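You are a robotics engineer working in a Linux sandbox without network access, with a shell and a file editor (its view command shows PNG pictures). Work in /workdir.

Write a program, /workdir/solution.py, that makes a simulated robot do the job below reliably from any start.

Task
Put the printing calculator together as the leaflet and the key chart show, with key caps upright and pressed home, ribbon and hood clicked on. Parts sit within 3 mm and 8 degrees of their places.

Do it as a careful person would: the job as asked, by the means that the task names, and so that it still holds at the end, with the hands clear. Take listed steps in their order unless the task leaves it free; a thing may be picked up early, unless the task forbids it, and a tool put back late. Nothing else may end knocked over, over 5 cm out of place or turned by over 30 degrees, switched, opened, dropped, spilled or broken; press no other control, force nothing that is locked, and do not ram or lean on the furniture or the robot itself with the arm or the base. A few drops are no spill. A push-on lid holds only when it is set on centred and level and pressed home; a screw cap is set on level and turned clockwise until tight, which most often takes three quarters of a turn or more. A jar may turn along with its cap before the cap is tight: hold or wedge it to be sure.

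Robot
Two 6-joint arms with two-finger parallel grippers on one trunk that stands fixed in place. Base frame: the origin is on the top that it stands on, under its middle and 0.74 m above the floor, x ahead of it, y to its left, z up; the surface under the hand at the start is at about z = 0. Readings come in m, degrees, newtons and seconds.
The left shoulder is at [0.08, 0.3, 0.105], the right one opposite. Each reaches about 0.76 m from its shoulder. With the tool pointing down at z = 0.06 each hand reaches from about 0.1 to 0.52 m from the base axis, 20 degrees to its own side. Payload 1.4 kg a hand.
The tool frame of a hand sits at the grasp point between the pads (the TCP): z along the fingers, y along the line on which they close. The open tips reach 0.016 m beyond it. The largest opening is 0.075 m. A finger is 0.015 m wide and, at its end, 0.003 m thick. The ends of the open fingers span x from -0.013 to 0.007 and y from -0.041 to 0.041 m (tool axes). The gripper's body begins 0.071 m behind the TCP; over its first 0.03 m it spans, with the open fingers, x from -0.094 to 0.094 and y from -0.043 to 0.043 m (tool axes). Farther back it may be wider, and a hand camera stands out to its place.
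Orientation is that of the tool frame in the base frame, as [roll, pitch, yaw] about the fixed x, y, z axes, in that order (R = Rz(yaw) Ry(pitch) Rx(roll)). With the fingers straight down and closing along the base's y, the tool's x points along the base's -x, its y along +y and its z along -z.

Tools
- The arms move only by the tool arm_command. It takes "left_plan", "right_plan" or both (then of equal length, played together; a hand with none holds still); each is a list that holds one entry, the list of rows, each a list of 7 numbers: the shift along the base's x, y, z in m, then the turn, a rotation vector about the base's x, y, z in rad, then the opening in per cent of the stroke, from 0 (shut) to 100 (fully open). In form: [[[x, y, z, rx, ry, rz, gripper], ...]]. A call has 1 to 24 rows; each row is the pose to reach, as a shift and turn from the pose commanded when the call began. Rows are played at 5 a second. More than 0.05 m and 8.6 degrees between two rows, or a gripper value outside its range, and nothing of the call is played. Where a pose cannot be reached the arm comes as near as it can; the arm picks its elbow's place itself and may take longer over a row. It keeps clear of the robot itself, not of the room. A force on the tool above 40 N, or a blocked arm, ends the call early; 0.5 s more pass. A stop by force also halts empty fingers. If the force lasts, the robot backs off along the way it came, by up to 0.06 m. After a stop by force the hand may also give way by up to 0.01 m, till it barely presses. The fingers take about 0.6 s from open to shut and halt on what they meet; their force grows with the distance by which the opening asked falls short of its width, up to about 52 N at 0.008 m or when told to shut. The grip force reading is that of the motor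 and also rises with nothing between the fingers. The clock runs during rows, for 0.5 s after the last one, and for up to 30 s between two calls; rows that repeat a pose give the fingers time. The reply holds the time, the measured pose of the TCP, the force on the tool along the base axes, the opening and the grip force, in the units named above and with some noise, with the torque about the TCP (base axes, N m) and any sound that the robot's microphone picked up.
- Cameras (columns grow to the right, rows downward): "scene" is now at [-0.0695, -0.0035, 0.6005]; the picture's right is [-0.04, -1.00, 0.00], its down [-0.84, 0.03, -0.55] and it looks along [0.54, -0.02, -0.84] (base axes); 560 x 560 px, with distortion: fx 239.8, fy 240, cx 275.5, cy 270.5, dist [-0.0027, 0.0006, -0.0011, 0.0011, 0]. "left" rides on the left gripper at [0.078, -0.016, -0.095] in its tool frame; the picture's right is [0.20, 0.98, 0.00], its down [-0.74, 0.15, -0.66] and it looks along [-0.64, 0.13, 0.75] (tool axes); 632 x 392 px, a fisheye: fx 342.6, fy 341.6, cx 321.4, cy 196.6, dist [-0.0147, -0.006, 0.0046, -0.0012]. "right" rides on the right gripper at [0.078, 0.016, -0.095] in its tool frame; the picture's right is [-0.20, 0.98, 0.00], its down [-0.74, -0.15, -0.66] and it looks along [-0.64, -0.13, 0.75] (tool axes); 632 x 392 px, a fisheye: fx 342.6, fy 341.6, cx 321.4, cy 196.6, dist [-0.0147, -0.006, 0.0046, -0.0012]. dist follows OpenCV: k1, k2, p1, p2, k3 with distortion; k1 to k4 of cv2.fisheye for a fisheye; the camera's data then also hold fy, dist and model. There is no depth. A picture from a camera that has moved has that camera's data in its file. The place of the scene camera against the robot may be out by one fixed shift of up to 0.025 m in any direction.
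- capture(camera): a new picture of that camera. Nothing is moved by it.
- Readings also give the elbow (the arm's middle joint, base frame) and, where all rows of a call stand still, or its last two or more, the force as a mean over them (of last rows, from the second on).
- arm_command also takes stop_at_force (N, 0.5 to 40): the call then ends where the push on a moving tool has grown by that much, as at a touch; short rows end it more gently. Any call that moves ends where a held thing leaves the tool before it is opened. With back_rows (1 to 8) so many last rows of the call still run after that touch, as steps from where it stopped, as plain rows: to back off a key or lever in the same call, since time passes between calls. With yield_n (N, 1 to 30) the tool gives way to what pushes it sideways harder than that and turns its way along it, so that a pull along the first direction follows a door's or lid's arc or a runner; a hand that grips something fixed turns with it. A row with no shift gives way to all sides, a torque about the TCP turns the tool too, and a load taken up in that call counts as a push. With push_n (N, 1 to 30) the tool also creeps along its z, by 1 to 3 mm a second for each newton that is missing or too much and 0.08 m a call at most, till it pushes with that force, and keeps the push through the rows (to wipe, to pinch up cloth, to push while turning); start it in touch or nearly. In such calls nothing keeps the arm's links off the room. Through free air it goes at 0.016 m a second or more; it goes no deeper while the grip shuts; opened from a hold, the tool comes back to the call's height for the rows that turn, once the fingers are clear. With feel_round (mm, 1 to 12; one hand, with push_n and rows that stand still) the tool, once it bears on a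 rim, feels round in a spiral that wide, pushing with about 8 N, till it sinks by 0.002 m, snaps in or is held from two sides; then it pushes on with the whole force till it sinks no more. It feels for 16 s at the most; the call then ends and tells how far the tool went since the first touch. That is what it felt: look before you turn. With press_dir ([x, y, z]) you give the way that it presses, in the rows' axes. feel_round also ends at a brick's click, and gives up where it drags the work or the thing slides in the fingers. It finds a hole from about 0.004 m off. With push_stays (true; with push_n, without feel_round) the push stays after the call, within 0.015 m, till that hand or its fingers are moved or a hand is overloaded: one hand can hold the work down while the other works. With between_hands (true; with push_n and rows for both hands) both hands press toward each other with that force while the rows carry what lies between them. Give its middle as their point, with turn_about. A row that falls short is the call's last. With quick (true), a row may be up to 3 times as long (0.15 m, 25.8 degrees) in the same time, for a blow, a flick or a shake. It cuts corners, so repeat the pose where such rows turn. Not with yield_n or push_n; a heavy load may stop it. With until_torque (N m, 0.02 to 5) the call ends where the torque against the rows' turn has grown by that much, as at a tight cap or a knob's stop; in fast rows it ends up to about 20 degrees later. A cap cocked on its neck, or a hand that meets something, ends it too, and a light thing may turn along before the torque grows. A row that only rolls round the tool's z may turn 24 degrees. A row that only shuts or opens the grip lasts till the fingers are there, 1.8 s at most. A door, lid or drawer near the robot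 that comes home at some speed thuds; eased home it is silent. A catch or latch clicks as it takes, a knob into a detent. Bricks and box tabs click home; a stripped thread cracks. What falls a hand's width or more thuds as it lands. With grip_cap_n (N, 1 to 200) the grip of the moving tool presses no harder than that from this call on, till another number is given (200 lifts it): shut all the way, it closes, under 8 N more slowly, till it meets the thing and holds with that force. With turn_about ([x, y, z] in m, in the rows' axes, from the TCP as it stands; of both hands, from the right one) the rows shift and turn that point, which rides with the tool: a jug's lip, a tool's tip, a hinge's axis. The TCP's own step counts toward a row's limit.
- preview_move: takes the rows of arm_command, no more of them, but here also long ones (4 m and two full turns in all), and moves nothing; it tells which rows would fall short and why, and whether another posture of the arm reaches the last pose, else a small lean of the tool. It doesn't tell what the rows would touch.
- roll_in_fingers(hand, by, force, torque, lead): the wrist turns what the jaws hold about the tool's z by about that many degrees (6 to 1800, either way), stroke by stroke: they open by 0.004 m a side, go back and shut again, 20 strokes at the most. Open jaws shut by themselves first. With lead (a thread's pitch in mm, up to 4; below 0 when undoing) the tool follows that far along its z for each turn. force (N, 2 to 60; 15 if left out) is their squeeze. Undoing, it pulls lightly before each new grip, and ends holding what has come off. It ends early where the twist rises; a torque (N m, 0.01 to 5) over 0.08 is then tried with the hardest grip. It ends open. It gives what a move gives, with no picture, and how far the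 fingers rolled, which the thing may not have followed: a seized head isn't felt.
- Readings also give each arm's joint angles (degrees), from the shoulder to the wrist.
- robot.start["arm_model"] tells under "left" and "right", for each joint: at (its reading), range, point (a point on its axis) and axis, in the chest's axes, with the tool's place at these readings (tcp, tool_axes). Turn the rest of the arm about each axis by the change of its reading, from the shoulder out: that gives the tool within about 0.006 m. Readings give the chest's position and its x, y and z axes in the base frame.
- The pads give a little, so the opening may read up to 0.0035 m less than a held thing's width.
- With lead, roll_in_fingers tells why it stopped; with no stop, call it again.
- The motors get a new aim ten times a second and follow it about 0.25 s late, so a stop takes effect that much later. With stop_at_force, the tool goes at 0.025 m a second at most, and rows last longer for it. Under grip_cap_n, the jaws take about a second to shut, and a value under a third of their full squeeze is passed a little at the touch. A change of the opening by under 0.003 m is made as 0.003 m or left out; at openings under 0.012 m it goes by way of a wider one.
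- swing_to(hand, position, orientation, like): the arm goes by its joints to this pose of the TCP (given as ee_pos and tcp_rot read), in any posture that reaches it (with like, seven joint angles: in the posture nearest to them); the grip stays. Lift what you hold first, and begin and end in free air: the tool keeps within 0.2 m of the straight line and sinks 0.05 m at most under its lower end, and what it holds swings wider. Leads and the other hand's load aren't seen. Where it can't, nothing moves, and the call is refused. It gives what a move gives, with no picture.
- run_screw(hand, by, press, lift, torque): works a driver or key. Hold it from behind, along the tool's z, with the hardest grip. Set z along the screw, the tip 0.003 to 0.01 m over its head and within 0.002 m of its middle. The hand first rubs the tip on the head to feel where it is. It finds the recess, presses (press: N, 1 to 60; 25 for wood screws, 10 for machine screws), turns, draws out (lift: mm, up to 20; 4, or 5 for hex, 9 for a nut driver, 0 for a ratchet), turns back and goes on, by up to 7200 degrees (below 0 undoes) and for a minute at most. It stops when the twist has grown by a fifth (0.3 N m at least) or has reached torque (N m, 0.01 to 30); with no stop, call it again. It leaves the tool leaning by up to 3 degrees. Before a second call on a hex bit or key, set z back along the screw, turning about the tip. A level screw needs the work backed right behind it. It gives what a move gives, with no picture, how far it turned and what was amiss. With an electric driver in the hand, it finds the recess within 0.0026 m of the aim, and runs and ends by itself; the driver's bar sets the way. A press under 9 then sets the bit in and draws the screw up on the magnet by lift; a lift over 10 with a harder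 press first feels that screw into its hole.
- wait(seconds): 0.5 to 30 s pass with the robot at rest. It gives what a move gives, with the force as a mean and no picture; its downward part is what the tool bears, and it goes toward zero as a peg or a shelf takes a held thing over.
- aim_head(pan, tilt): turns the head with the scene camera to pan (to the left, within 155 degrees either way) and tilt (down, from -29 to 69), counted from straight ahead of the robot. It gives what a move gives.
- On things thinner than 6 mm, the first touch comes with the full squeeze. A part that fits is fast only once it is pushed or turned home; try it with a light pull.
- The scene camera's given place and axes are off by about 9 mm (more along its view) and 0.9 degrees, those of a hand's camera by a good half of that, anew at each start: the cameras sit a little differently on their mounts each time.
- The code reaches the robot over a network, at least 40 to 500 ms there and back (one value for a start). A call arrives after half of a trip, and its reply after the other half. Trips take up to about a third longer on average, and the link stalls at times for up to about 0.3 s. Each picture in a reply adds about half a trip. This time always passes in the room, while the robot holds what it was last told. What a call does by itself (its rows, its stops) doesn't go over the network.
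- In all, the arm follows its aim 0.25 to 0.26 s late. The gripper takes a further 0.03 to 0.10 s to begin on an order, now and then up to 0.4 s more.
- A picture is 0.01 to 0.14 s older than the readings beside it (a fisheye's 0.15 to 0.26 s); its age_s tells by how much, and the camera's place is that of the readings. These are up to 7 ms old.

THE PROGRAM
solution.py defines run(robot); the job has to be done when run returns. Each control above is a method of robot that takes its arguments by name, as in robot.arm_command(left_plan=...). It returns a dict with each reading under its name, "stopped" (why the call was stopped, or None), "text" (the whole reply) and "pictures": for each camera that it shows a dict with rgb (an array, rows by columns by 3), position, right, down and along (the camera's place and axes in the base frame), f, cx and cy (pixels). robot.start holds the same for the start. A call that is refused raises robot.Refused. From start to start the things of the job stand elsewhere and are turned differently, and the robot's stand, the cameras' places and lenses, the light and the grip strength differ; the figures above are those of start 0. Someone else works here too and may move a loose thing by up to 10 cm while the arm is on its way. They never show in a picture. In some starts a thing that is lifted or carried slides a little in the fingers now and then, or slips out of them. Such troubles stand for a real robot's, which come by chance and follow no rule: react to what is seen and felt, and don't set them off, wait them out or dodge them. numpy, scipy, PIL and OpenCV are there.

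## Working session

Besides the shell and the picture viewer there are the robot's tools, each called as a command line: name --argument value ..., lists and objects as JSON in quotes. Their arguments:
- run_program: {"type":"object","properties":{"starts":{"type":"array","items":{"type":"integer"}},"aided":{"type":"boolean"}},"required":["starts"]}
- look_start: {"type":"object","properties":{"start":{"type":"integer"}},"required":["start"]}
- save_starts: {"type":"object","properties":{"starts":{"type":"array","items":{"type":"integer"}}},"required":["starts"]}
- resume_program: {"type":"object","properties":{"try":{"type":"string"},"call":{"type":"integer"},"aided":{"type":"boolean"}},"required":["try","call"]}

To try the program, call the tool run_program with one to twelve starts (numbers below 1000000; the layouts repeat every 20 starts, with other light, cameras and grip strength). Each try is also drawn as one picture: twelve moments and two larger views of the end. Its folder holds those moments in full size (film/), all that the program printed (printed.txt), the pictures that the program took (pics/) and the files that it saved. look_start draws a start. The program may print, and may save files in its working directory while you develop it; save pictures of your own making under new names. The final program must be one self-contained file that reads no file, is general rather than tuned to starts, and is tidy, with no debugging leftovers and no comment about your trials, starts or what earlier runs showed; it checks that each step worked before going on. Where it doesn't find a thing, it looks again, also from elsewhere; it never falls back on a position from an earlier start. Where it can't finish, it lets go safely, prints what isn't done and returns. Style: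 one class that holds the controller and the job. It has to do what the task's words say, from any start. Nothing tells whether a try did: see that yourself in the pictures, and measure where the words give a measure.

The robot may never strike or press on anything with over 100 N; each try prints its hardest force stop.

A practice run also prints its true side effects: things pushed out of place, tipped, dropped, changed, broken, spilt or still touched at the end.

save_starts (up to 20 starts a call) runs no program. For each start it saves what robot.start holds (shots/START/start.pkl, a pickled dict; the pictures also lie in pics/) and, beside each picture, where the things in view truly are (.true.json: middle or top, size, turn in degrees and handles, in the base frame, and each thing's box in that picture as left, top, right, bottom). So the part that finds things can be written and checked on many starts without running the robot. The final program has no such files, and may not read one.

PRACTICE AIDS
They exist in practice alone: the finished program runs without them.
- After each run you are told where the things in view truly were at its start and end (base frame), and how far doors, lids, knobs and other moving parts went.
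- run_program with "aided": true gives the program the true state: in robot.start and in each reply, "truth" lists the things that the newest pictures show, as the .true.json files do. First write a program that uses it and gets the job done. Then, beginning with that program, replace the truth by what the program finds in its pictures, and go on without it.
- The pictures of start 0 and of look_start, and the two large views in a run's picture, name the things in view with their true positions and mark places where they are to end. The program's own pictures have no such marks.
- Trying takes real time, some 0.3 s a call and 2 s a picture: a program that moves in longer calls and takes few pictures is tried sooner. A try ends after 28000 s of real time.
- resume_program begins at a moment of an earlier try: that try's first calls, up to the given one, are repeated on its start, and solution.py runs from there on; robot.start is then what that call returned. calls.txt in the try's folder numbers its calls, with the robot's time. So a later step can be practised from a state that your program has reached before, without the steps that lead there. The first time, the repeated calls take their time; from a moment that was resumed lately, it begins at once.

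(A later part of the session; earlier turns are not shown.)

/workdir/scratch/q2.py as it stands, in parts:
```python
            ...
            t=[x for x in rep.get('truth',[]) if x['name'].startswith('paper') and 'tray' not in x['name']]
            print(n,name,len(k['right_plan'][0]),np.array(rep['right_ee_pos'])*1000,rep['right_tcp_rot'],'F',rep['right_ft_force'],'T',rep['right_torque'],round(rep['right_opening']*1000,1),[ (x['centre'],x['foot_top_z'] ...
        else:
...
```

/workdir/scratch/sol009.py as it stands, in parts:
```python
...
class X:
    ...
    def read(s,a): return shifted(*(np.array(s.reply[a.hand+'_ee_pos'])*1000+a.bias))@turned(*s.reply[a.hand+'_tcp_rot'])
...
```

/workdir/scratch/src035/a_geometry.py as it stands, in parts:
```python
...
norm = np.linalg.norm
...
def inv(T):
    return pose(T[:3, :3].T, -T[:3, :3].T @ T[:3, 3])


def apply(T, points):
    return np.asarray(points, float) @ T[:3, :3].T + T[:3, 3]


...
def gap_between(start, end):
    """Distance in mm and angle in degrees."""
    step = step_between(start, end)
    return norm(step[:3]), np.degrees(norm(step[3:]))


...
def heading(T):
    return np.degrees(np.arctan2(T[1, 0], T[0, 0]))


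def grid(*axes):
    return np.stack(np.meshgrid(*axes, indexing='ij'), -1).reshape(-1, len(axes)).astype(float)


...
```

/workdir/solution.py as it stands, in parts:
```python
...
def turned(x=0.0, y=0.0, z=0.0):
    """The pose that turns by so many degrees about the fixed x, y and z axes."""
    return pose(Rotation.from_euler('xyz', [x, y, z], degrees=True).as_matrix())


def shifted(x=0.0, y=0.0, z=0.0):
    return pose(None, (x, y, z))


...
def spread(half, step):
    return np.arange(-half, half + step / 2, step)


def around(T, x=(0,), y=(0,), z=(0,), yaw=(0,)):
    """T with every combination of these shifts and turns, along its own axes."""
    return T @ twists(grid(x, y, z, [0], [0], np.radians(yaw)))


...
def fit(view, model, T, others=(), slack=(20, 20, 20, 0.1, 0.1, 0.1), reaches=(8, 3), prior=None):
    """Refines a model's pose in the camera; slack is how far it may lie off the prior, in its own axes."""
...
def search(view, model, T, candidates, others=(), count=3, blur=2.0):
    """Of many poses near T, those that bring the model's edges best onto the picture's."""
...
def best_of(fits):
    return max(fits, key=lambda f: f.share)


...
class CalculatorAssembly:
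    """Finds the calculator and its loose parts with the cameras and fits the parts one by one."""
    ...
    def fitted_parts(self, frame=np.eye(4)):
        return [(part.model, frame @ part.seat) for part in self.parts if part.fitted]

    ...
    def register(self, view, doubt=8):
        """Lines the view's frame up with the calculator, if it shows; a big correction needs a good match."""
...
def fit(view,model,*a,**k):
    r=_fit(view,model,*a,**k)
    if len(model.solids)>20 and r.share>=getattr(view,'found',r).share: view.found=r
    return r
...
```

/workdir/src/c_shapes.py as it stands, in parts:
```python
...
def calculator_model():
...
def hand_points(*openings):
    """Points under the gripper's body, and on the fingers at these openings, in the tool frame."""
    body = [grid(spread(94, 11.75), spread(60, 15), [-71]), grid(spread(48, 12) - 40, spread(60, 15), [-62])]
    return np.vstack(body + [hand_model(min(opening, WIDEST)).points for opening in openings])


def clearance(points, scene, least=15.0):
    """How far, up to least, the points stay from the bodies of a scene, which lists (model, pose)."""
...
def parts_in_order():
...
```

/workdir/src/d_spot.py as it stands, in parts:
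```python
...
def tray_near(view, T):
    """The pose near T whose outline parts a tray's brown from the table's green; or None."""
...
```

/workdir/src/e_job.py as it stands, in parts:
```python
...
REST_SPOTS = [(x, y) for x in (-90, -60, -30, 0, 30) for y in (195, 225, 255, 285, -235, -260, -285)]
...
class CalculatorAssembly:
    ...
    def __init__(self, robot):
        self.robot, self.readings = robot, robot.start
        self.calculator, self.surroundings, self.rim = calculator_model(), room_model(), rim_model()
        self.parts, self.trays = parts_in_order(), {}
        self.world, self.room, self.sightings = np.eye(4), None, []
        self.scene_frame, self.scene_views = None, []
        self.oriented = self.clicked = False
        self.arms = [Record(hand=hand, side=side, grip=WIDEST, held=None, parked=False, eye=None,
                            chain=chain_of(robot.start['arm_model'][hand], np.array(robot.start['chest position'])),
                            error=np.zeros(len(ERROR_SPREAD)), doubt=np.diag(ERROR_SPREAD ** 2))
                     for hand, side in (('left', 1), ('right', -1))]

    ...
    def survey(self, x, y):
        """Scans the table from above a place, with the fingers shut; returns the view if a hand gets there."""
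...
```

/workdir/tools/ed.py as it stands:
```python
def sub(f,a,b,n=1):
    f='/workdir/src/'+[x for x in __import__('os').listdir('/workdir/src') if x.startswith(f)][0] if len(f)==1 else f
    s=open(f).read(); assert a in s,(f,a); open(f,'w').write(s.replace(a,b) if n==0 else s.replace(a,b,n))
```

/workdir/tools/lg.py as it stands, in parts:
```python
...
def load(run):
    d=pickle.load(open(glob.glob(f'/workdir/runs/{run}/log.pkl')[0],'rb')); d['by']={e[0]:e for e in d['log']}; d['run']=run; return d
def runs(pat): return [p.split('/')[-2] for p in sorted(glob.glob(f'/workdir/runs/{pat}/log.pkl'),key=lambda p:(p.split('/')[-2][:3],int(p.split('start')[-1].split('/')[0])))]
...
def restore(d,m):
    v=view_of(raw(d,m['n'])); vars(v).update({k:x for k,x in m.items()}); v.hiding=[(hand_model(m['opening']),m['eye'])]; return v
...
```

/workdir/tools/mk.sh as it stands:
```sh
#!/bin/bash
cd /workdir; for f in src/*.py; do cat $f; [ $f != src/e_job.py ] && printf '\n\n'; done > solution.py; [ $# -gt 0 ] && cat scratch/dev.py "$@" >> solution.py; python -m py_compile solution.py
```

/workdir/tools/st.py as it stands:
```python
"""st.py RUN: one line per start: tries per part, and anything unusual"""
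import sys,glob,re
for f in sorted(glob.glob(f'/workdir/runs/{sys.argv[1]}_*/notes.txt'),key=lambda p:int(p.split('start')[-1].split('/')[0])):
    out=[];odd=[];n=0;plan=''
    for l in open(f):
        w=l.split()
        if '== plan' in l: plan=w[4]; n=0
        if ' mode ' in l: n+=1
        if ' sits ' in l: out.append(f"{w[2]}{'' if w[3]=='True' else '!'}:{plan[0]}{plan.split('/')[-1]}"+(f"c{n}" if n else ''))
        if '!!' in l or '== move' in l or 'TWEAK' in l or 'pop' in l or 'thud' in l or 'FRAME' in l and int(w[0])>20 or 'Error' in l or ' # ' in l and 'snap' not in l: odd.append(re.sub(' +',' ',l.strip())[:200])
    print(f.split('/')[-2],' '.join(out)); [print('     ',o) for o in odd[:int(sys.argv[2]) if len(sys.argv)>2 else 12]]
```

```bash
cd /workdir && awk '$1>=560 && $1<=620' runs/037_start9/notes.txt | cut -c1-170; cat tools/lg.py tools/sv.py; python - <<'E'
import sys; sys.path.insert(0,'/workdir/tools')
from lg import *
d=load(runs('037_start9')[0])
for m in d['views']:
    if 565<m['n']<610:
        f=m.get('found'); print(m['n'],m['by'],m['hand'],f and (round(f.share,2),f.count,np.round(gap_between(inv(m['kin']),inv(f.pose)),1)))
E
```

```text
560   off [-2.08  0.19 28.68  0.77 -0.36  0.82] inhand [ 1.21 -0.2  -3.27  0.23] q 0.85 0.82 reg 0.58 428 F [0.8, 3.0, 1.8]
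562 TWEAK reorient 2
562 !! watch lost
562 !! set_on lost
567 set down [ -94.37 -170.95   23.95]
567 !! put back
570 FRAME [ 14.74   0.7  -11.95] [ 0.12 -0.08  0.32]
586 FRAME [  0.08  -0.   -12.11] [ 0.11 -0.07 -0.02]
596 scan T:0.91 0:0.88 3:0.82
599 scan 3:0.88
610 scan 2:0.89
613 scan 
615 suspects [([-99.0, -181.0, 7.0], [-105.0, -179.0, 17.0], 2), ([-94.0, -170.0, 8.0], [-94.0, -170.0, 18.0], 2), ([-110.0, -169.0, 8.0], [-110.0, -169.0, 18.0], 2)]
import sys,pickle,glob,functools; sys.path.insert(0,'/workdir'); sys.path.insert(0,'/workdir/tools')
from solution import *; from mont import mont
@functools.lru_cache(None)
def load(run):
    d=pickle.load(open(glob.glob(f'/workdir/runs/{run}/log.pkl')[0],'rb')); d['by']={e[0]:e for e in d['log']}; d['run']=run; return d
def runs(pat): return [p.split('/')[-2] for p in sorted(glob.glob(f'/workdir/runs/{pat}/log.pkl'),key=lambda p:(p.split('/')[-2][:3],int(p.split('start')[-1].split('/')[0])))]
def raw(d,n): return list(d['by'][n][3]['pictures'].values())[0]
def restore(d,m):
    v=view_of(raw(d,m['n'])); vars(v).update({k:x for k,x in m.items()}); v.hiding=[(hand_model(m['opening']),m['eye'])]; return v
def bright(rgb): return np.ascontiguousarray((255*(np.clip(rgb[:,:,::-1],0,255)/255.)**.75).astype('u1'))
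def truth(d,n):
    """true poses (calculator frame) from an aided reply"""
    t0={x['name'].split()[0]:x for x in d['start']['truth']}; o=np.array(t0['ribbon']['centre'][:2])*1000+[10,285]
    return {NAMES[t['name'].split()[0]]:shifted(*(np.array(t['centre'][:2])*1000-o),np.mean(t['foot_top_z'])*1000)@turned(z=t['yaw']+90) for t in (d['by'][n][3]['truth'] if n else d['start']['truth']) if t['name'].split()[0] in NAMES and 'tray' not in t['name']}
def label(im,s): cv2.putText(im,s,(4,14),0,0.5,(0,255,255),1); return im
"""sv.py [-z] run n,n,n [run n,n ...]: hand views with the fitted models drawn in"""
import sys; sys.path.insert(0,'/workdir/tools')
from lg import *
C=calculator_model(); P={p.name:p for p in parts_in_order()}
def draw(d,m,zoom=0,marks=True):
    v=restore(d,m); k=3 if zoom else 1
    im=cv2.resize(bright(raw(d,m['n'])['rgb']),None,fx=k,fy=k,interpolation=cv2.INTER_CUBIC)
    def dots(model,T,col,hid):
        for q in visible_edges(v,model,T,hid).pixels: cv2.circle(im,tuple(int(x) for x in (q+.5)*k),1 if zoom else 0,col,-1)
    hid=list(v.hiding)
    if marks:
        if m['by']!='scan' and 'located' in m: dots(P[m['name']].model,m['located'].pose,(0,255,0),hid); hid.append((P[m['name']].model,m['located'].pose))
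        if 'found' in m: dots(C,m['found'].pose,(255,255,0),hid+[(P[n].model,v.frame@P[n].seat) for n in m['fitted']])
        for s in m.get('fresh',[]): dots(P[s.shape].model,v.frame@s.pose,(0,255,0) if s.best>.65 else (0,0,255),hid)
    if zoom:
        c=(project(v,m['located'].pose[:3,3] if m['by']!='scan' and 'located' in m else apply(m['eye'],[0,0,12]))*k).astype(int); im=im[max(0,c[1]-160):c[1]+160,max(0,c[0]-210):c[0]+210]
    return label(np.ascontiguousarray(im[::-1,::-1]),f"{d['run']} {m['n']} {m['by']}")
if __name__=='__main__':
    a=sys.argv[1:]; zoom=a[0]=='-z'; a=a[zoom:]; ims=[]
    for r,ns in zip(a[::2],a[1::2]):
        d=load(r); ns=[int(x) for x in ns.split(',')]
        ims+=[draw(d,m,zoom) for m in d['views'] if m['n'] in ns]
    mont(ims,3 if zoom else 2,'/workdir/scratch/o.png')
573 calibrate_arm left (np.float64(0.54), np.int64(476), array([13.5,  0.8]))
575 calibrate_arm left (np.float64(0.41), np.int64(235), array([14.6,  0.6]))
577 calibrate_arm left (np.float64(0.45), np.int64(412), array([19.4,  1.4]))
579 calibrate_arm left (np.float64(0.42), np.int64(361), array([14.3,  0.5]))
581 calibrate_arm left (np.float64(0.45), np.int64(367), array([28. ,  3.8]))
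583 calibrate_arm left (np.float64(0.58), np.int64(485), array([15.3,  0.7]))
589 calibrate_arm left (np.float64(0.8), np.int64(508), array([1.7, 0.5]))
591 calibrate_arm left (np.float64(0.8), np.int64(330), array([1.5, 0.4]))
593 calibrate_arm left (np.float64(0.64), np.int64(406), array([1. , 0.3]))
596 look_near left None
599 look_near left None
603 calibrate_arm right (np.float64(0.55), np.int64(493), array([14.9,  0.3]))
605 calibrate_arm right (np.float64(0.71), np.int64(347), array([1.4, 0.1]))
607 calibrate_arm right (np.float64(0.56), np.int64(370), array([1.8, 0.8]))
```

```bash
cd /workdir && python - <<'E'
import sys; sys.path.insert(0,'tools')
from ed import sub
sub('e','''        hiding, wide = view.hiding + self.fitted_parts(view.frame), doubt > 10
        shifts = spread(doubt, 3 if wide else 2)
        guesses = around(view.frame, shifts, shifts, *((spread(12, 6), spread(2, 2)) if wide else ()))
        found = best_of(fit(view, self.calculator, T, hiding, reaches=(8, 5, 3))
                        for T in search(view, self.calculator, view.frame, guesses, hiding, 6 if wide else 2, 2.5))
''','''        hiding, wide = view.hiding + self.fitted_parts(view.frame), doubt > 10
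        shifts = spread(doubt, 3 if wide else 2)
        guesses = around(view.frame, shifts, shifts, *((spread(12, 6), spread(2, 2)) if wide else ()))
        found = best_of(fit(view, self.calculator, T, view.hiding + self.fitted_parts(T), reaches=(8, 5, 3))
                        for T in search(view, self.calculator, view.frame, guesses, hiding, 6 if wide else 2, 2.5))
''')
E
tools/mk.sh; cat > scratch/t4.py <<'E'
import sys,time; sys.path.insert(0,'/workdir/tools')
from lg import *
import solution
np.set_printoptions(suppress=True,precision=1,linewidth=220)
d=load(runs('037_start9')[0])
class R: start=d['start']
job=CalculatorAssembly(R)
_fit=solution.fit; L=[]
def f(*a,**k):
    r=_fit(*a,**k); L.append(r); return r
solution.fit=f
for m in d['views']:
    if 565<m['n']<610 and m['by']=='calibrate_arm':
        for p in job.parts: p.fitted=p.name in m['fitted']
        for dx,dy,yaw in ((0,0,0),(20,20,0),(-30,10,3),(0,-35,-3)):
            v=restore(d,m); v.frame=m['kin']@shifted(dx,dy)@turned(z=yaw); L.clear()
            ok=job.register(v,54); b=best_of(L)
            print(m['n'],ok,round(b.share,2),b.count,np.round(gap_between(inv(m['kin']),inv(b.pose)),1),end=' | ')
        print()
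E
python scratch/t4.py
```

```text
573 True 0.79 483 [13.4  0.9] | 573 True 0.8 462 [13.7  0.7] | 573 True 0.77 479 [13.4  0.9] | 573 True 0.72 491 [13.4  0.8] | 
575 True 0.74 226 [14.7  0.6] | 575 True 0.75 238 [14.7  0.5] | 575 True 0.7 219 [14.8  0.6] | 575 True 0.65 151 [49.3  0.8] | 
577 True 0.66 384 [19.4  1.4] | 577 True 0.68 384 [19.4  1.4] | 577 True 0.66 384 [19.4  1.4] | 577 True 0.68 389 [19.4  1.4] | 
579 False 0.55 340 [14.2  0.5] | 579 True 0.55 355 [14.1  0.5] | 579 False 0.48 329 [10.7  2.1] | 579 False 0.47 306 [22.7  1.6] | 
581 True 0.57 364 [12.2  0.5] | 581 True 0.57 349 [12.5  0.5] | 581 True 0.57 348 [12.7  0.4] | 581 True 0.55 366 [12.4  0.5] | 
583 True 0.72 484 [15.3  0.7] | 583 True 0.74 472 [15.3  0.7] | 583 True 0.7 474 [15.3  0.7] | 583 True 0.75 478 [15.2  0.7] | 
589 True 0.8 508 [1.7 0.5] | 589 True 0.74 517 [2.1 0.6] | 589 True 0.8 509 [2.  0.6] | 589 True 0.73 523 [1.9 0.5] | 
591 True 0.8 330 [1.5 0.4] | 591 True 0.81 331 [1.5 0.4] | 591 True 0.58 171 [35.9  1.2] | 591 True 0.77 321 [1.5 0.4] | 
593 True 0.64 385 [4.8 1.6] | 593 True 0.64 394 [1.1 0.4] | 593 True 0.63 382 [5.  1.6] | 593 True 0.62 395 [1.1 0.4] | 
603 True 0.79 480 [14.9  0.2] | 603 True 0.77 504 [14.2  0.5] | 603 True 0.8 500 [14.7  0.3] | 603 True 0.77 508 [14.1  0.5] | 
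605 True 0.71 347 [1.4 0.1] | 605 True 0.75 347 [1.4 0.1] | 605 True 0.71 349 [1.4 0.1] | 605 True 0.73 341 [1.4 0.1] | 
607 True 0.56 370 [1.8 0.8] | 607 True 0.57 355 [1.4 0.7] | 607 True 0.57 372 [1.5 0.7] | 607 True 0.57 358 [1.4 0.7] | 
```

```bash
cd /workdir && cat > scratch/t3.py <<'E'
import sys,time; sys.path.insert(0,'/workdir/tools')
from lg import *
np.set_printoptions(suppress=True,precision=0,linewidth=220)
for r in runs('03[345]*'):
    d=load(r)
    vs=[m for m in d['views'] if m['by']=='look_near'][:4]; out=[]
    for m in vs:
        s=1 if m['hand']=='left' else -1; v=restore(d,m)
        T=tray_near(v,shifted(-15,240*s))
        out.append('None' if T is None else f"{m['hand'][0]} {T[:2,3]} {heading(T):.1f}")
    print(r,' | '.join(out)); load.cache_clear()
E
python scratch/t3.py
```

```text
033_start300 l [-27. 246.] 0.0 | l [-29. 247.] 1.5 | r [ -11. -234.] -1.0 | r [  -9. -233.] -1.0
033_start301 l [-11. 233.] 0.5 | r [ -14. -235.] -1.0 | r [ -12. -234.] -1.0 | r [ -12. -236.] -1.0
033_start302 l [-24. 230.] -1.5 | l [-25. 227.] 1.0 | r [ -12. -236.] -1.0 | r [ -13. -234.] -1.0
033_start303 l [-33. 238.] 0.5 | l [-31. 236.] 1.0 | r [ -10. -236.] 0.0 | r [ -10. -234.] -1.0
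033_start304 l [-17. 248.] 2.5 | l [-20. 245.] 4.0 | r [ -10. -233.] 0.0 | r [ -10. -233.] -1.0
033_start305 l [-13. 246.] 0.5 | l [-15. 246.] 1.0 | r [ -10. -235.] 0.0 | r [ -10. -234.] -1.0
033_start306 l [-26. 270.] 1.0 | l [-25. 270.] 1.0 | r [ -12. -233.] -0.5 | r [ -11. -232.] -1.5
033_start307 l [-23. 253.] -3.5 | l [-26. 255.] -4.5 | r [ -12. -235.] -1.0 | r [ -14. -236.] -1.0
034_start210 l [-16. 268.] -0.5 | l [-19. 269.] -1.0 | r [ -13. -235.] -0.5 | r [ -11. -234.] -1.0
034_start303 l [-33. 237.] 0.5 | l [-31. 235.] 1.0 | r [ -10. -234.] 0.0 | r [ -10. -235.] 0.0
034_start304 l [-20. 247.] 2.5 | r [ -10. -235.] 0.0 | r [ -10. -232.] -1.0 | r [ -11. -235.] -0.5
034_start305 l [-16. 247.] 0.0 | l [-15. 247.] 1.0 | r [ -10. -235.] 0.0 | r [ -10. -236.] -1.0
035_start0 l [-26. 247.] 1.0 | l [-27. 246.] 1.5 | r [ -11. -234.] 1.0 | r [ -12. -231.] -4.0
035_start2 l [-26. 231.] -1.5 | l [-26. 228.] 1.0 | r [ -10. -235.] 0.0 | r [ -13. -236.] -1.0
035_start3 l [-30. 239.] 0.5 | l [-32. 238.] 0.0 | r [  -9. -234.] 0.5 | r [  -9. -234.] -1.0
035_start6 l [-27. 270.] 1.0 | l [-26. 270.] 1.0 | r [ -11. -233.] 0.0 | r [ -10. -232.] -1.0
035_start7 l [-26. 253.] -3.5 | l [-25. 252.] -2.0 | r [ -13. -234.] 0.0 | r [ -20. -235.] -1.5
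035_start10 l [-18. 270.] -1.0 | l [-20. 271.] -0.5 | r [ -11. -235.] -1.0 | r [  -9. -232.] -1.0
```

```bash
cd /workdir && python - <<'E'
import sys; sys.path.insert(0,'tools')
from ed import sub
sub('e','''        view = next(filter(None, (self.survey(x, 240 * side) for x in (-100, -85, -70, -55))), None)
        tray = view and tray_near(view, self.room @ shifted(-15, 240 * side))
        if tray is not None:
            self.trays[side] = inv(self.room) @ tray
        self.survey(30, 240 * side)
''','''        front = next(filter(None, (self.survey(x, 240 * side) for x in (-100, -85, -70, -55))), None)
        for view in filter(None, (self.survey(30, 240 * side), front)):
            tray = tray_near(view, self.room @ shifted(y=240 * side))
            if tray is not None:
                self.trays[side] = inv(self.room) @ tray
''')
sub('e','''REST_SPOTS = [(x, y) for x in (-90, -60, -30, 0, 30) for y in (195, 225, 255, 285, -235, -260, -285)]
''','''REST_SPOTS = grid(spread(60, 30) - 15, spread(45, 30), [0])  # from a tray's middle
''')
sub('e','''        spots = sorted(REST_SPOTS, key=lambda spot: norm(apply(self.room, [*spot, 0]) - hold.source[:3, 3]))
''','''        spots = sorted((spot for T in self.trays.values() for spot in apply(T, REST_SPOTS)[:, :2]),
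                       key=lambda spot: norm(apply(self.room, [*spot, 0]) - hold.source[:3, 3]))
''')
E
awk 'length>120' src/*.py; tools/mk.sh; sed -i 's/shifted(-15,240\*s)/shifted(0,240*s)/' scratch/t3.py; python scratch/t3.py; cat scratch/slip.py
```

```text
033_start300 l [-27. 246.] 0.0 | l [-29. 247.] 1.5 | r [ -11. -234.] -1.0 | r [  -9. -233.] -1.0
033_start301 l [-10. 233.] 1.0 | r [ -15. -234.] -0.5 | r [ -12. -234.] -1.0 | r [ -12. -236.] -1.0
033_start302 l [-25. 230.] -1.5 | l [-25. 227.] 1.0 | r [ -12. -236.] -1.0 | r [ -17. -232.] -4.0
033_start303 l [-32. 238.] 1.0 | l [-32. 236.] 1.0 | r [  -8. -235.] -1.0 | r [ -10. -234.] -1.0
033_start304 l [-17. 248.] 2.5 | l [-20. 245.] 4.0 | r [ -10. -233.] 0.0 | r [  -9. -232.] -1.0
033_start305 l [-13. 246.] 0.5 | l [-15. 246.] 0.5 | r [ -10. -235.] 0.0 | r [ -10. -235.] -1.0
033_start306 l [-26. 270.] 1.0 | l [-26. 270.] 1.0 | r [ -12. -233.] -0.5 | r [ -11. -232.] -1.0
033_start307 l [-23. 253.] -3.5 | l [-26. 255.] -4.5 | r [ -14. -235.] -0.5 | r [ -14. -236.] -1.0
034_start210 l [-16. 268.] -0.5 | l [-17. 268.] 1.0 | r [ -13. -235.] -0.5 | r [ -10. -234.] -1.0
034_start303 l [-33. 237.] 0.5 | l [-32. 235.] 1.0 | r [  -9. -235.] -1.0 | r [ -11. -234.] -1.0
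034_start304 l [-20. 247.] 2.5 | r [ -10. -235.] 0.0 | r [ -10. -232.] -1.0 | r [  15. -235.] -1.0
034_start305 l [-16. 247.] 0.0 | l [-15. 246.] 0.0 | r [ -10. -235.] 0.0 | r [ -10. -236.] -1.0
035_start0 l [-25. 246.] 1.0 | l [-27. 246.] 1.0 | r [ -11. -235.] 0.0 | r [  -9. -232.] -1.5
035_start2 l [-26. 231.] -1.5 | l [-26. 228.] 1.0 | r [ -10. -235.] 0.0 | r [ -13. -236.] 0.0
035_start3 l [-30. 239.] 0.5 | l [-29. 235.] 4.0 | r [  -9. -234.] 0.5 | r [ -10. -233.] -1.5
035_start6 l [-27. 270.] 1.0 | l [-26. 270.] 1.0 | r [ -10. -233.] -1.0 | r [ -12. -228.] -4.0
035_start7 l [-26. 253.] -3.5 | l [-25. 252.] -2.0 | r [ -13. -234.] 0.0 | r [ -14. -235.] -1.0
035_start10 l [-18. 270.] -1.0 | l [-20. 271.] 1.0 | r [ -11. -235.] -1.0 | r [  -9. -232.] -1.0
SLIPS=None; STOP='none'; SALT=11; WHERE=['carry','carry','creep','rise']
def tweak(job):
    spy=job.spy; rng=np.random.default_rng(int(spy.start['left_ee_pos'][0]*1e5)+SALT)
    todo=list(SLIPS or rng.choice(list('789-456+123T0'),3,replace=False)); command=job.command
    plan={str(n):(rng.choice(WHERE),rng.uniform(0.2,1)) for n in todo}
    def slipping(arm,steps,**k):
        h=arm.held; by=[f.name for f in traceback.extract_stack()]
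        if h and h.part.name in plan and plan[h.part.name][0] in by:
            where,share=plan.pop(h.part.name); n=max(1,int(len(steps)*share*(0.6 if where=='creep' else 1)))
            rows=job.rows(arm,steps[:n+3] if where=='carry' else steps[:n]+steps[n-1:n]*3); wide=min(100,(h.width+8)/.75)
            for r in rows[arm.hand+'_plan'][0][-3:]: r[6]=wide
            spy.arm_command(**rows); spy.note('TWEAK slip',h.part.name,where,round(share,2))
            spy.arm_command(**{arm.hand+'_plan':[[[0,0,.03,0,0,0,wide]]*2]})
            return command(arm,[np.zeros(6)]*8)
        return command(arm,steps,**k)
    job.command=slipping
    install=job.install
    def stop(part):
        if part.name==STOP or part.searches: raise KeyboardInterrupt
        return install(part)
    job.install=stop
MAXCALLS=1000
```

```bash
cd /workdir && sed -i 's/SALT=11/SALT=12/; s/MAXCALLS=1000/MAXCALLS=1400/' scratch/slip.py && tools/mk.sh scratch/e7.py scratch/slip.py; cp -r src scratch/src038
```

```text
(no output)
```

run_program --starts '[3,4,11,12]' --aided true

```text
start 3: the program ran to its end; ended at 1035 s after 553 calls; force stops 0; side effects: none; picture: runs/038_start3/film.png
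truly, at the start (base frame, m): paper roll middle [0.34, -0.085, 0.028], turned -90.0 degrees; zero key cap middle [0.224, 0.333, 0.011], turned -98.0 degrees; one key cap middle [0.342, 0.334, 0.011], turned -91.0 degrees; two key cap middle [0.255, -0.07, 0.011], turned 6.0 degrees; three key cap middle [0.402, 0.274, 0.011], turned -94.0 degrees; four key cap middle [0.282, 0.333, 0.011], turned -177.0 degrees; five key cap middle [0.401, 0.394, 0.011], turned -97.0 degrees; six key cap middle [0.255, -0.19, 0.011], turned -90.0 degrees; seven key cap middle [0.342, 0.274, 0.011], turned 7.0 degrees; eight key cap middle [0.255, -0.13, 0.011], turned -93.0 degrees; nine key cap middle [0.341, 0.394, 0.011], turned -176.0 degrees; total key cap middle [0.282, 0.273, 0.011], turned -96.0 degrees; plus key cap middle [0.402, 0.334, 0.011], turned -89.0 degrees; minus key cap middle [0.281, 0.393, 0.011], turned 8.0 degrees; ribbon cassette middle [0.34, -0.185, 0.012], turned -90.0 degrees; printer hood middle [0.423, -0.13, 0.016], turned -90.0 degrees
truly, at the end (base frame, m): paper roll middle [0.457, 0.1, 0.078], turned -90.0 degrees; zero key cap middle [0.245, 0.121, 0.04], turned -91.0 degrees; one key cap middle [0.276, 0.152, 0.046], turned -90.0 degrees; two key cap middle [0.276, 0.121, 0.046], turned -90.0 degrees; three key cap middle [0.276, 0.09, 0.046], turned -90.0 degrees; four key cap middle [0.307, 0.152, 0.052], turned -90.0 degrees; five key cap middle [0.307, 0.121, 0.052], turned -90.0 degrees; six key cap middle [0.307, 0.09, 0.052], turned -91.0 degrees; seven key cap middle [0.338, 0.152, 0.058], turned -90.0 degrees; eight key cap middle [0.338, 0.121, 0.058], turned -90.0 degrees; nine key cap middle [0.338, 0.09, 0.058], turned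 -90.0 degrees; total key cap middle [0.276, 0.05, 0.046], turned -90.0 degrees; plus key cap middle [0.307, 0.05, 0.052], turned -89.0 degrees; minus key cap middle [0.338, 0.05, 0.058], turned -90.0 degrees; printer hood middle [0.389, 0.1, 0.062], turned -90.0 degrees; key tray middle [0.322, 0.334, 0.006], turned -90.0 degrees
setback: 9 has slipped out of the fingers
setback: 2 has slipped out of the fingers
the calculator is put together
calls 553 pictures 144 cpu 235 clock 1034.8

start 4: the program ran to its end; ended at 1193 s after 549 calls; force stops 0; side effects: none; picture: runs/038_start4/film.png
truly, at the start (base frame, m): paper roll middle [0.34, -0.185, 0.028], turned -90.0 degrees; zero key cap middle [0.235, 0.236, 0.011], turned -95.0 degrees; one key cap middle [0.352, 0.241, 0.011], turned -88.0 degrees; two key cap middle [0.255, -0.17, 0.011], turned 6.0 degrees; three key cap middle [0.415, 0.184, 0.011], turned -91.0 degrees; four key cap middle [0.293, 0.238, 0.011], turned -174.0 degrees; five key cap middle [0.409, 0.304, 0.011], turned -94.0 degrees; six key cap middle [0.255, -0.29, 0.011], turned -90.0 degrees; seven key cap middle [0.355, 0.181, 0.011], turned 10.0 degrees; eight key cap middle [0.255, -0.23, 0.011], turned -93.0 degrees; nine key cap middle [0.35, 0.301, 0.011], turned -173.0 degrees; total key cap middle [0.295, 0.178, 0.011], turned -93.0 degrees; plus key cap middle [0.412, 0.244, 0.011], turned -86.0 degrees; minus key cap middle [0.29, 0.298, 0.011], turned 11.0 degrees; ribbon cassette middle [0.34, -0.285, 0.012], turned -90.0 degrees; printer hood middle [0.423, -0.23, 0.016], turned -90.0 degrees
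truly, at the end (base frame, m): paper roll middle [0.457, -0.001, 0.078], turned -90.0 degrees; zero key cap middle [0.245, 0.021, 0.04], turned 91.0 degrees; one key cap middle [0.276, 0.052, 0.046], turned -91.0 degrees; two key cap middle [0.276, 0.021, 0.046], turned -91.0 degrees; three key cap middle [0.276, -0.01, 0.046], turned -90.0 degrees; four key cap middle [0.307, 0.052, 0.052], turned -90.0 degrees; five key cap middle [0.307, 0.021, 0.052], turned -90.0 degrees; six key cap middle [0.307, -0.01, 0.052], turned -90.0 degrees; seven key cap middle [0.338, 0.052, 0.058], turned -89.0 degrees; eight key cap middle [0.338, 0.021, 0.058], turned -91.0 degrees; nine key cap middle [0.338, -0.01, 0.058], turned -90.0 degrees; total key cap middle [0.276, -0.05, 0.046], turned -90.0 degrees; plus key cap middle [0.307, -0.05, 0.052], turned -90.0 degrees; minus key cap middle [0.338, -0.05, 0.058], turned -90.0 degrees; printer hood middle [0.389, 0.0, 0.062], turned -90.0 degrees; key tray middle [0.332, 0.24, 0.006], turned -87.0 degrees
setback: - has slipped out of the fingers
setback: - does not lie between the fingers
setback: 3 has slipped out of the fingers
the calculator is put together
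calls 549 pictures 147 cpu 244 clock 1192.9

start 11: the program ran to its end; ended at 1265 s after 647 calls; force stops 0; side effects: none; picture: runs/038_start11/film.png
truly, at the start (base frame, m): paper roll middle [0.34, -0.185, 0.028], turned -90.0 degrees; zero key cap middle [0.236, 0.229, 0.011], turned -97.0 degrees; one key cap middle [0.354, 0.232, 0.011], turned -90.0 degrees; two key cap middle [0.255, -0.17, 0.011], turned 6.0 degrees; three key cap middle [0.415, 0.173, 0.011], turned -93.0 degrees; four key cap middle [0.294, 0.231, 0.011], turned -176.0 degrees; five key cap middle [0.412, 0.293, 0.011], turned -96.0 degrees; six key cap middle [0.255, -0.29, 0.011], turned -90.0 degrees; seven key cap middle [0.355, 0.172, 0.011], turned 8.0 degrees; eight key cap middle [0.255, -0.23, 0.011], turned -93.0 degrees; nine key cap middle [0.352, 0.292, 0.011], turned -175.0 degrees; total key cap middle [0.295, 0.171, 0.011], turned -95.0 degrees; plus key cap middle [0.414, 0.233, 0.011], turned -88.0 degrees; minus key cap middle [0.292, 0.291, 0.011], turned 9.0 degrees; ribbon cassette middle [0.34, -0.285, 0.012], turned -90.0 degrees; printer hood middle [0.423, -0.23, 0.016], turned -90.0 degrees
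truly, at the end (base frame, m): paper roll middle [0.458, -0.001, 0.078], turned -90.0 degrees; zero key cap middle [0.245, 0.021, 0.04], turned -89.0 degrees; one key cap middle [0.276, 0.052, 0.046], turned -90.0 degrees; two key cap middle [0.276, 0.021, 0.046], turned -90.0 degrees; three key cap middle [0.276, -0.01, 0.046], turned -90.0 degrees; four key cap middle [0.307, 0.052, 0.052], turned -90.0 degrees; five key cap middle [0.307, 0.021, 0.052], turned -91.0 degrees; six key cap middle [0.307, -0.01, 0.052], turned -90.0 degrees; seven key cap middle [0.338, 0.052, 0.058], turned -90.0 degrees; eight key cap middle [0.338, 0.021, 0.058], turned -90.0 degrees; nine key cap middle [0.338, -0.01, 0.058], turned -90.0 degrees; total key cap middle [0.276, -0.05, 0.046], turned -90.0 degrees; plus key cap middle [0.307, -0.05, 0.052], turned -90.0 degrees; minus key cap middle [0.338, -0.05, 0.058], turned -90.0 degrees; printer hood middle [0.389, 0.0, 0.062], turned -90.0 degrees; key tray middle [0.334, 0.231, 0.006], turned -89.0 degrees
setback: 6 has slipped out of the fingers
setback: 3 has slipped out of the fingers
the calculator is put together
calls 647 pictures 163 cpu 274 clock 1265.0

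start 12: the program ran to its end; ended at 1316 s after 638 calls; force stops 0; side effects: none; picture: runs/038_start12/film.png
truly, at the start (base frame, m): paper roll middle [0.34, -0.185, 0.028], turned -90.0 degrees; zero key cap middle [0.234, 0.243, 0.011], turned -101.0 degrees; one key cap middle [0.352, 0.237, 0.011], turned -94.0 degrees; two key cap middle [0.255, -0.17, 0.011], turned 6.0 degrees; three key cap middle [0.409, 0.174, 0.011], turned -97.0 degrees; four key cap middle [0.292, 0.24, 0.011], turned -180.0 degrees; five key cap middle [0.414, 0.294, 0.011], turned -100.0 degrees; six key cap middle [0.255, -0.29, 0.011], turned -90.0 degrees; seven key cap middle [0.349, 0.177, 0.011], turned 4.0 degrees; eight key cap middle [0.255, -0.23, 0.011], turned -93.0 degrees; nine key cap middle [0.354, 0.297, 0.011], turned -179.0 degrees; total key cap middle [0.289, 0.18, 0.011], turned -99.0 degrees; plus key cap middle [0.412, 0.234, 0.011], turned -92.0 degrees; minus key cap middle [0.294, 0.3, 0.011], turned 5.0 degrees; ribbon cassette middle [0.34, -0.285, 0.012], turned -90.0 degrees; printer hood middle [0.423, -0.23, 0.016], turned -90.0 degrees
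truly, at the end (base frame, m): paper roll middle [0.457, -0.001, 0.078], turned -90.0 degrees; zero key cap middle [0.245, 0.021, 0.04], turned -90.0 degrees; one key cap middle [0.276, 0.052, 0.046], turned -90.0 degrees; two key cap middle [0.276, 0.021, 0.046], turned -90.0 degrees; three key cap middle [0.276, -0.01, 0.046], turned -90.0 degrees; four key cap middle [0.307, 0.052, 0.052], turned -90.0 degrees; five key cap middle [0.307, 0.021, 0.052], turned -90.0 degrees; six key cap middle [0.307, -0.01, 0.052], turned -90.0 degrees; seven key cap middle [0.338, 0.052, 0.058], turned -90.0 degrees; eight key cap middle [0.338, 0.021, 0.058], turned -90.0 degrees; nine key cap middle [0.338, -0.01, 0.058], turned -90.0 degrees; total key cap middle [0.276, -0.05, 0.046], turned -91.0 degrees; plus key cap middle [0.307, -0.05, 0.052], turned -90.0 degrees; minus key cap middle [0.338, -0.05, 0.058], turned 90.0 degrees; printer hood middle [0.389, 0.0, 0.062], turned -90.0 degrees; hood tray middle [0.34, -0.23, 0.006], turned -90.0 degrees
setback: - has slipped out of the fingers
setback: the left hand has come down on something
setback: the fingers do not get round -
setback: the fingers do not get round -
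setback: 6 has slipped out of the fingers
setback: 1 has slipped out of the fingers
the calculator is put together
calls 638 pictures 171 cpu 310 clock 1315.5
```

```bash
cd /workdir && python tools/st.py 038 30 | cut -c1-170; tools/mk.sh; awk 'length>120' solution.py; python -m pyflakes solution.py 2>&1 | head; python - <<'E'
import ast,re
s=open('/workdir/solution.py').read(); t=ast.parse(s)
names=[n.name for n in ast.walk(t) if isinstance(n,(ast.FunctionDef,ast.ClassDef))]+[x.id for n in t.body if isinstance(n,ast.Assign) for tg in n.targets for x in ast.walk(tg) if isinstance(x,ast.Name)]
print([n for n in names if len(re.findall(r'\b'+n+r'\b',s))<2])
print([l for l in s.split('\n') if re.search(r'open\(|pickle|truth|start [0-9]|debug|TODO',l)])
print(len(s.split('\n')))
E
```

```text
038_start3 ribbon:r30c1 hood:r30c1 roll:l5c1 7!:l0 7!:l0 7!:l0 7:l10c1 8:r30c2 9:l0c1 -:l5c1 4:l10c1 5:l10c1 6:r20c3 +:l10c1 1:l10c1 2:r30c2 3:l10c1 T:l10c2 0:l5c1
      118 TWEAK slip 7 carry 0.98
      120 !! set_on 7 has slipped out of the fingers
      140 == move 7 l-0/0 spare 24 merit 13 [-40.66 36.38 43.42] [ 1.21 0.34 -97.6 ] tool -98/-0 -> -0/0 at [-17. 193. 10.3] left 0
      226 TWEAK slip 9 carry 0.37
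      228 !! set_on 9 has slipped out of the fingers
      238 == move 9 l-0/36 spare 24 merit 1 [-43.59 182.26 11.04] [-152.97 -89.29 124.85] tool -28/37 -> -0/-12 at [-17. 193. 14.24] left 8
      437 TWEAK slip 2 rise 0.92
      439 !! pick_up 2 has slipped out of the fingers
038_start4 ribbon:r20c1 hood:r20c1 roll:r30c1 7:l5c1 8:r20c2 9:l10c1 -:r10c2 4:l10c1 5:l10c1 6:r10c1 +:l20c1 1:l10c2 2:r10c1 3:l20c1 T:l10c1 0!:l10 0!:l10 0!:l10 0:l20c1
      192 TWEAK slip - carry 0.52
      194 !! set_on - has slipped out of the fingers
      210 !! pick_up - does not lie between the fingers
      409 TWEAK slip 3 rise 0.38
      411 !! pick_up 3 has slipped out of the fingers
      476 TWEAK slip 0 creep 0.63
      478 !! creep 0 has slipped out of the fingers
      478 !! set_on 0 has slipped out of the fingers
      498 == move 0 l-90/0 spare 10 merit 14 [-104.72 26.6 42.86] [-29.58 -2.45 1.75] tool -88/30 -> 90/0 at [-94.28 197.92 10.3 ] left 0
038_start11 ribbon:r20c1 hood:r20c1 roll:r20c1 7:l10c2 8:r20c1 9:l20c1 -:l20c1 4:l10c1 5:l10c1 6:r20c1 +:l20c2 1!:l10 1!:l10 1!:l10 1:l20c2 2:r10c1 3:l10c2 T:l20c2 0:l10c
      254 TWEAK slip 6 carry 0.55
      256 !! set_on 6 has slipped out of the fingers
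      266 == move 6 r-0/-24 spare 24 merit -36 [-73.38 -93.98 5.79] [179.81 0.5 89.44] tool -91/-23 -> 90/36 at [ -57. -190. 14.34] left 49
      300 == move 6 r-0/12 spare 24 merit 1 [ -57.03 -194.06 11.85] [148.86 -87.95 120.06] tool -91/14 -> 90/-36 at [ -27. -220. 14.24] left 17
      319 # arm_command None ['the right forearm leant on something, up to 11 N']
      320 # arm_command None ['the right forearm leant on something, up to 10 N']
      321 # arm_command None ['the right forearm leant on something, up to 6 N']
      322 # arm_command None ['the right forearm leant on something, up to 6 N']
      332 == move 6 r-0/0 spare 24 merit 26 [ -25.29 -214.27 11.3 ] [ 3.7 18.4 -91.01] tool -92/-18 -> -0/0 at [ -27. -220. 10.3] left 0
      422 TWEAK slip 1 carry 0.99
      424 !! set_on 1 has slipped out of the fingers
      444 == move 1 l-0/36 spare 10 merit 5 [-107.02 50.15 33.47] [-166.81 -87.94 167.7 ] tool 1/38 -> -0/-12 at [-63.74 218.48 14.24] left 8
      530 TWEAK slip 3 carry 0.63
      532 !! set_on 3 has slipped out of the fingers
      542 == move 3 l-0/24 spare 24 merit 13 [-101.17 64. 31.3 ] [-1.05 -1.85 -0.45] tool -0/26 -> -0/24 at [-63.74 218.48 10.3 ] left 0
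038_start12 ribbon:r20c3 hood:r20c1 roll:r30c1 7:l10c1 8:r20c1 9:l20c2 -:l20c1 4:l10c1 5:l20c1 6:r20c1 +:l20c1 1:l20c1 2:r10c2 3:l10c1 T:l10c1 0:l10c1
      197 TWEAK slip - carry 0.7
      199 !! set_on - has slipped out of the fingers
      209 == move - l-0/36 spare 16 merit -39 [-2.48 98.86 7.45] [-23.34 89.33 -89.99] tool -67/37 -> 90/36 at [ -4.9 287.19 12.3 ] left 40
      213 !! pick_up the left hand has come down on something
      223 == move - l-0/36 spare 24 merit -40 [-2.94 99.07 8.27] [-25.37 89.28 -94.18] tool -69/37 -> 90/36 at [ -4.9 287.19 12.3 ] left 40
      235 !! pick_up the fingers do not get round -
      245 == move - l-0/36 spare 16 merit -46 [-2.43 99.24 7.75] [-21.23 89.02 -89.14] tool -68/37 -> 90/36 at [ -4.9 287.19 12.3 ] left 40
      257 !! pick_up the fingers do not get round -
      267 == move - l-0/36 spare 10 merit -51 [-2.92 98.82 8.86] [-131.51 89.91 161. ] tool -67/36 -> 90/36 at [ -4.9 287.19 12.3 ] left 40
      296 == move - l-0/-36 spare 24 merit 19 [ -1.95 285.73 13.7 ] [-164.75 87.52 -72.57] tool 92/-38 -> -0/36 at [ -4.9 287.19 12.56] left 3
      406 TWEAK slip 6 rise 0.4
      408 !! pick_up 6 has slipped out of the fingers
      477 TWEAK slip 1 carry 0.21
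      479 !! set_on 1 has slipped out of the fingers
      489 == move 1 l-0/36 spare 24 merit 13 [-25.92 232.86 12.41] [-163.1 -88.72 89.81] tool -73/37 -> -0/-12 at [-37.49 228.56 14.24] left 8
python3.13: No module named pyflakes
['__init__']
[]
1623
```

```bash
cd /workdir && python - <<'E'
import sys; sys.path.insert(0,'/workdir/tools')
from lg import *
d=load(runs('038_start11')[0])
for n in range(300,326):
    e=d['by'][n]; r=e[3]
    if e[1]=='arm_command':
        print(n,r['clock'],r['right_ee_pos'],r['right_tcp_rot'],r['right_joint angles'],r['right_elbow'],r['right_ft_force'],[l for l in r['text'].split('\n') if 'lean' in l])
    else: print(n,e[1],r['text'][:100].replace('\n',' ') if e[1]!='capture' else '')
print(d['start']['arm_model']['right'])
E
grep -l "leant" runs/*/notes.txt; ls runs/038_start11/film
```

```text
300 preview_move every row is in reach
301 604.2 [0.295, -0.1964, 0.1258] [163.5, 4.3, 107.7] [16.5, -18.8, 0.0, 121.6, 60.5, 93.8, 87.6] [-0.003, -0.3183, 0.3551] [0.8, -0.7, 0.8] []
302 606.5 [0.292, -0.1951, 0.0583] [-178.1, 14.9, 90.9] [23.9, 1.4, 0.0, 117.4, 68.9, 102.9, 114.1] [0.0841, -0.2889, 0.3689] [-0.7, -0.4, -0.3] []
303 capture 
304 608.0 [0.2939, -0.1956, 0.0446] [-177.9, 14.8, 90.8] [23.5, 2.7, 0.0, 119.3, 65.9, 102.8, 113.9] [0.09, -0.287, 0.369] [-0.1, 0.9, 0.1] []
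305 609.5 [0.2929, -0.1962, 0.0223] [-177.4, 15.2, 90.6] [23.5, 4.8, 0.0, 122.6, 61.1, 102.9, 114.3] [0.098, -0.2829, 0.3678] [-0.2, -0.2, -0.1] []
306 capture 
307 611.5 [0.2929, -0.1958, 0.0221] [-177.5, 15.1, 90.6] [23.6, 4.8, 0.0, 122.6, 61.1, 102.9, 114.3] [0.098, -0.2829, 0.3678] [0.3, 0.1, 0.1] []
308 612.7 [0.2919, -0.1966, 0.0378] [-177.3, 15.3, 90.7] [23.6, 3.4, 0.0, 120.3, 65.0, 102.9, 114.3] [0.0929, -0.2861, 0.369] [0.4, 0.0, -0.2] []
309 preview_move every row is in reach
310 preview_move right hand would fall short: row 2, 3, 4, 5, 6 (row 2: joint 6 at its end (1 is at the shoulder); sh
311 preview_move every row is in reach
312 preview_move right hand would fall short: row 2, 3, 4 (row 2: joint 6 at its end (1 is at the shoulder); short by
313 preview_move every row is in reach
314 preview_move right hand would fall short: row 2, 3, 4 (row 2: joint 6 at its end (1 is at the shoulder); short by
315 preview_move every row is in reach
316 preview_move right hand would fall short: row 2, 3, 4 (row 2: joint 6 at its end (1 is at the shoulder); short by
317 620.7 [0.3088, -0.2075, 0.0532] [-152.6, -5.1, 174.0] [27.4, 26.4, 0.0, 94.7, 78.7, 109.9, 35.6] [0.182, -0.237, 0.341] [-2.4, -2.0, -0.9] []
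318 624.8 [0.3302, -0.2184, 0.0503] [175.6, -37.7, -87.1] [38.3, 31.8, 0.0, 97.7, 78.3, 116.9, -46.3] [0.1849, -0.2011, 0.33] [0.1, 0.6, 0.3] []
319 626.9 [0.3288, -0.2182, 0.0334] [175.8, -37.6, -86.9] [38.5, 33.0, 0.0, 99.9, 74.7, 116.9, -46.4] [0.188, -0.1981, 0.3262] [-0.2, 0.8, 2.1] ['the right forearm leant on something, up to 11 N']
320 628.1 [0.329, -0.2183, 0.0334] [175.8, -37.5, -86.9] [38.5, 33.0, 0.0, 99.9, 74.6, 116.9, -46.5] [0.1881, -0.1981, 0.3269] [0.5, -0.2, 0.2] ['the right forearm leant on something, up to 10 N']
321 629.6 [0.329, -0.2181, 0.0329] [175.9, -37.4, -87.0] [38.5, 32.9, 0.0, 100.0, 74.4, 116.9, -46.5] [0.1881, -0.1981, 0.3269] [1.1, 0.2, 2.6] ['the right forearm leant on something, up to 6 N']
322 631.1 [0.3265, -0.2204, 0.0564] [174.8, -38.0, -86.2] [38.5, 30.8, 0.0, 98.1, 79.5, 116.9, -46.6] [0.1812, -0.2031, 0.3319] [0.8, -0.1, -0.6] ['the right forearm leant on something, up to 6 N']
323 635.5 [0.2566, -0.4246, 0.154] [-179.9, 6.3, -177.8] [-29.0, -5.2, 0.0, 102.1, 77.6, 86.8, -31.0] [0.057, -0.2979, 0.368] [-0.7, 0.4, -0.4] []
324 capture 
325 preview_move every row is in reach
{'at': [0.38, 26.54, 0.0, 72.98, 83.11, 89.78, 0.39], 'range': [[-148.0, 173.0], [-88.0, 118.0], [0.0, 0.0], [2.0, 175.0], [-88.0, 88.0], [2.0, 178.0], [-118.0, 118.0]], 'point': [[0.06, -0.3, -0.0409], [0.08, -0.2998, 0.0], [0.08, -0.2998, 0.0], [0.1979, -0.2991, 0.2362], [0.4495, -0.2974, 0.2549], [0.4856, -0.2972, 0.1792], [0.4445, -0.2973, 0.1457]], 'axis': [[0.0, 0.0, 1.0], [-0.0066, 1.0, 0.0], [0.0, 0.0, 0.0], [-0.0066, 1.0, 0.0], [-0.0066, 1.0, 0.0], [-0.9989, -0.0066, 0.0459], [-0.0459, 0.0035, -0.9989]], 'slides': [False, False, False, False, False, False, False], 'tcp': [0.3945, -0.2969, 0.0169], 'tool_axes': [[-0.9989, 0.0002, 0.0459], [0.0003, 1.0,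 0.0034], [-0.0459, 0.0035, -0.9989]]}
runs/028_start4/notes.txt
runs/038_start11/notes.txt
00_0s.png
01_58s.png
02_115s.png
03_190s.png
04_307s.png
05_428s.png
06_574s.png
07_687s.png
08_819s.png
09_950s.png
10_1097s.png
11_1265s.png
```

```bash
cd /workdir && grep -B4 -A2 "leant" runs/028_start4/notes.txt | cut -c1-200; python - <<'E'
import sys; sys.path.insert(0,'/workdir/tools')
from lg import *
np.set_printoptions(suppress=True,precision=1,linewidth=220)
C=calculator_model(); P=parts_in_order()
for run in ('028_start4','038_start11'):
  d=load(run)
  for e in d['log']:
    r=e[3]
    if 'leant' in r['text']:
        h='right' if 'right forearm' in r['text'] or 'right hand' in r['text'] else 'left'
        m=[m for m in d['views'] if m['n']<e[0] and m['hand']==h][-1]
        rd=lambda r:shifted(*np.array(r[h+'_ee_pos'])*1000)@turned(*r[h+'_tcp_rot'])
        T=inv(m['frame'])@m['eye']@inv(rd(d['by'][m['n']][3]))@rd(r)
        sc=[(C,np.eye(4))]+[(p.model,p.seat) for p in P if p.name in m['fitted']]
        print(run,e[0],[l for l in r['text'].split('\n') if 'lean' in l],T[:3,3],T[:3,2],'hand',round(clearance(apply(T,hand_points(17,26)),sc,60),1),
          [(z,[round(clearance(apply(T,grid([x],spread(45,15),[z])),sc,60),1) for x in (-94,94)]) for z in (-71,-86,-101,-116,-131)])
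E
```

```text
237 scan 6:0.86
237 scan 2:0.70 4:0.55
239 == move 8 r90/36 spare 24 merit -26 [ -30.1  -185.41   10.47] [179.22   0.48  91.01] tool 1/37 -> 90/-36 at [ -30.   -225.     13.84] left 45
246 picked q 0.60 0.60 [ 0.39 -1.82 -0.36] 16.0
248    # arm_command None ['the right forearm leant on something, up to 11 N']
249    # arm_command None ['the right forearm leant on something, up to 11 N']
250    # arm_command None ['the right forearm leant on something, up to 7 N']
251    # arm_command None ['the right forearm leant on something, up to 6 N']
251 set down [ -30.   -225.     13.84]
253 suspects [([-19.0, -222.0, 8.0], [-26.0, -219.0, 17.0], 2), ([-30.0, -225.0, 8.0], [-30.0, -225.0, 18.0], 2), ([-89.0, -233.0, 8.0], [-89.0, -233.0, 18.0], 2)]Traceback (most recent call last):
  File "<stdin>", line 13, in <module>
  File "<stdin>", line 12, in <lambda>
KeyError: 'right_ee_pos'
```

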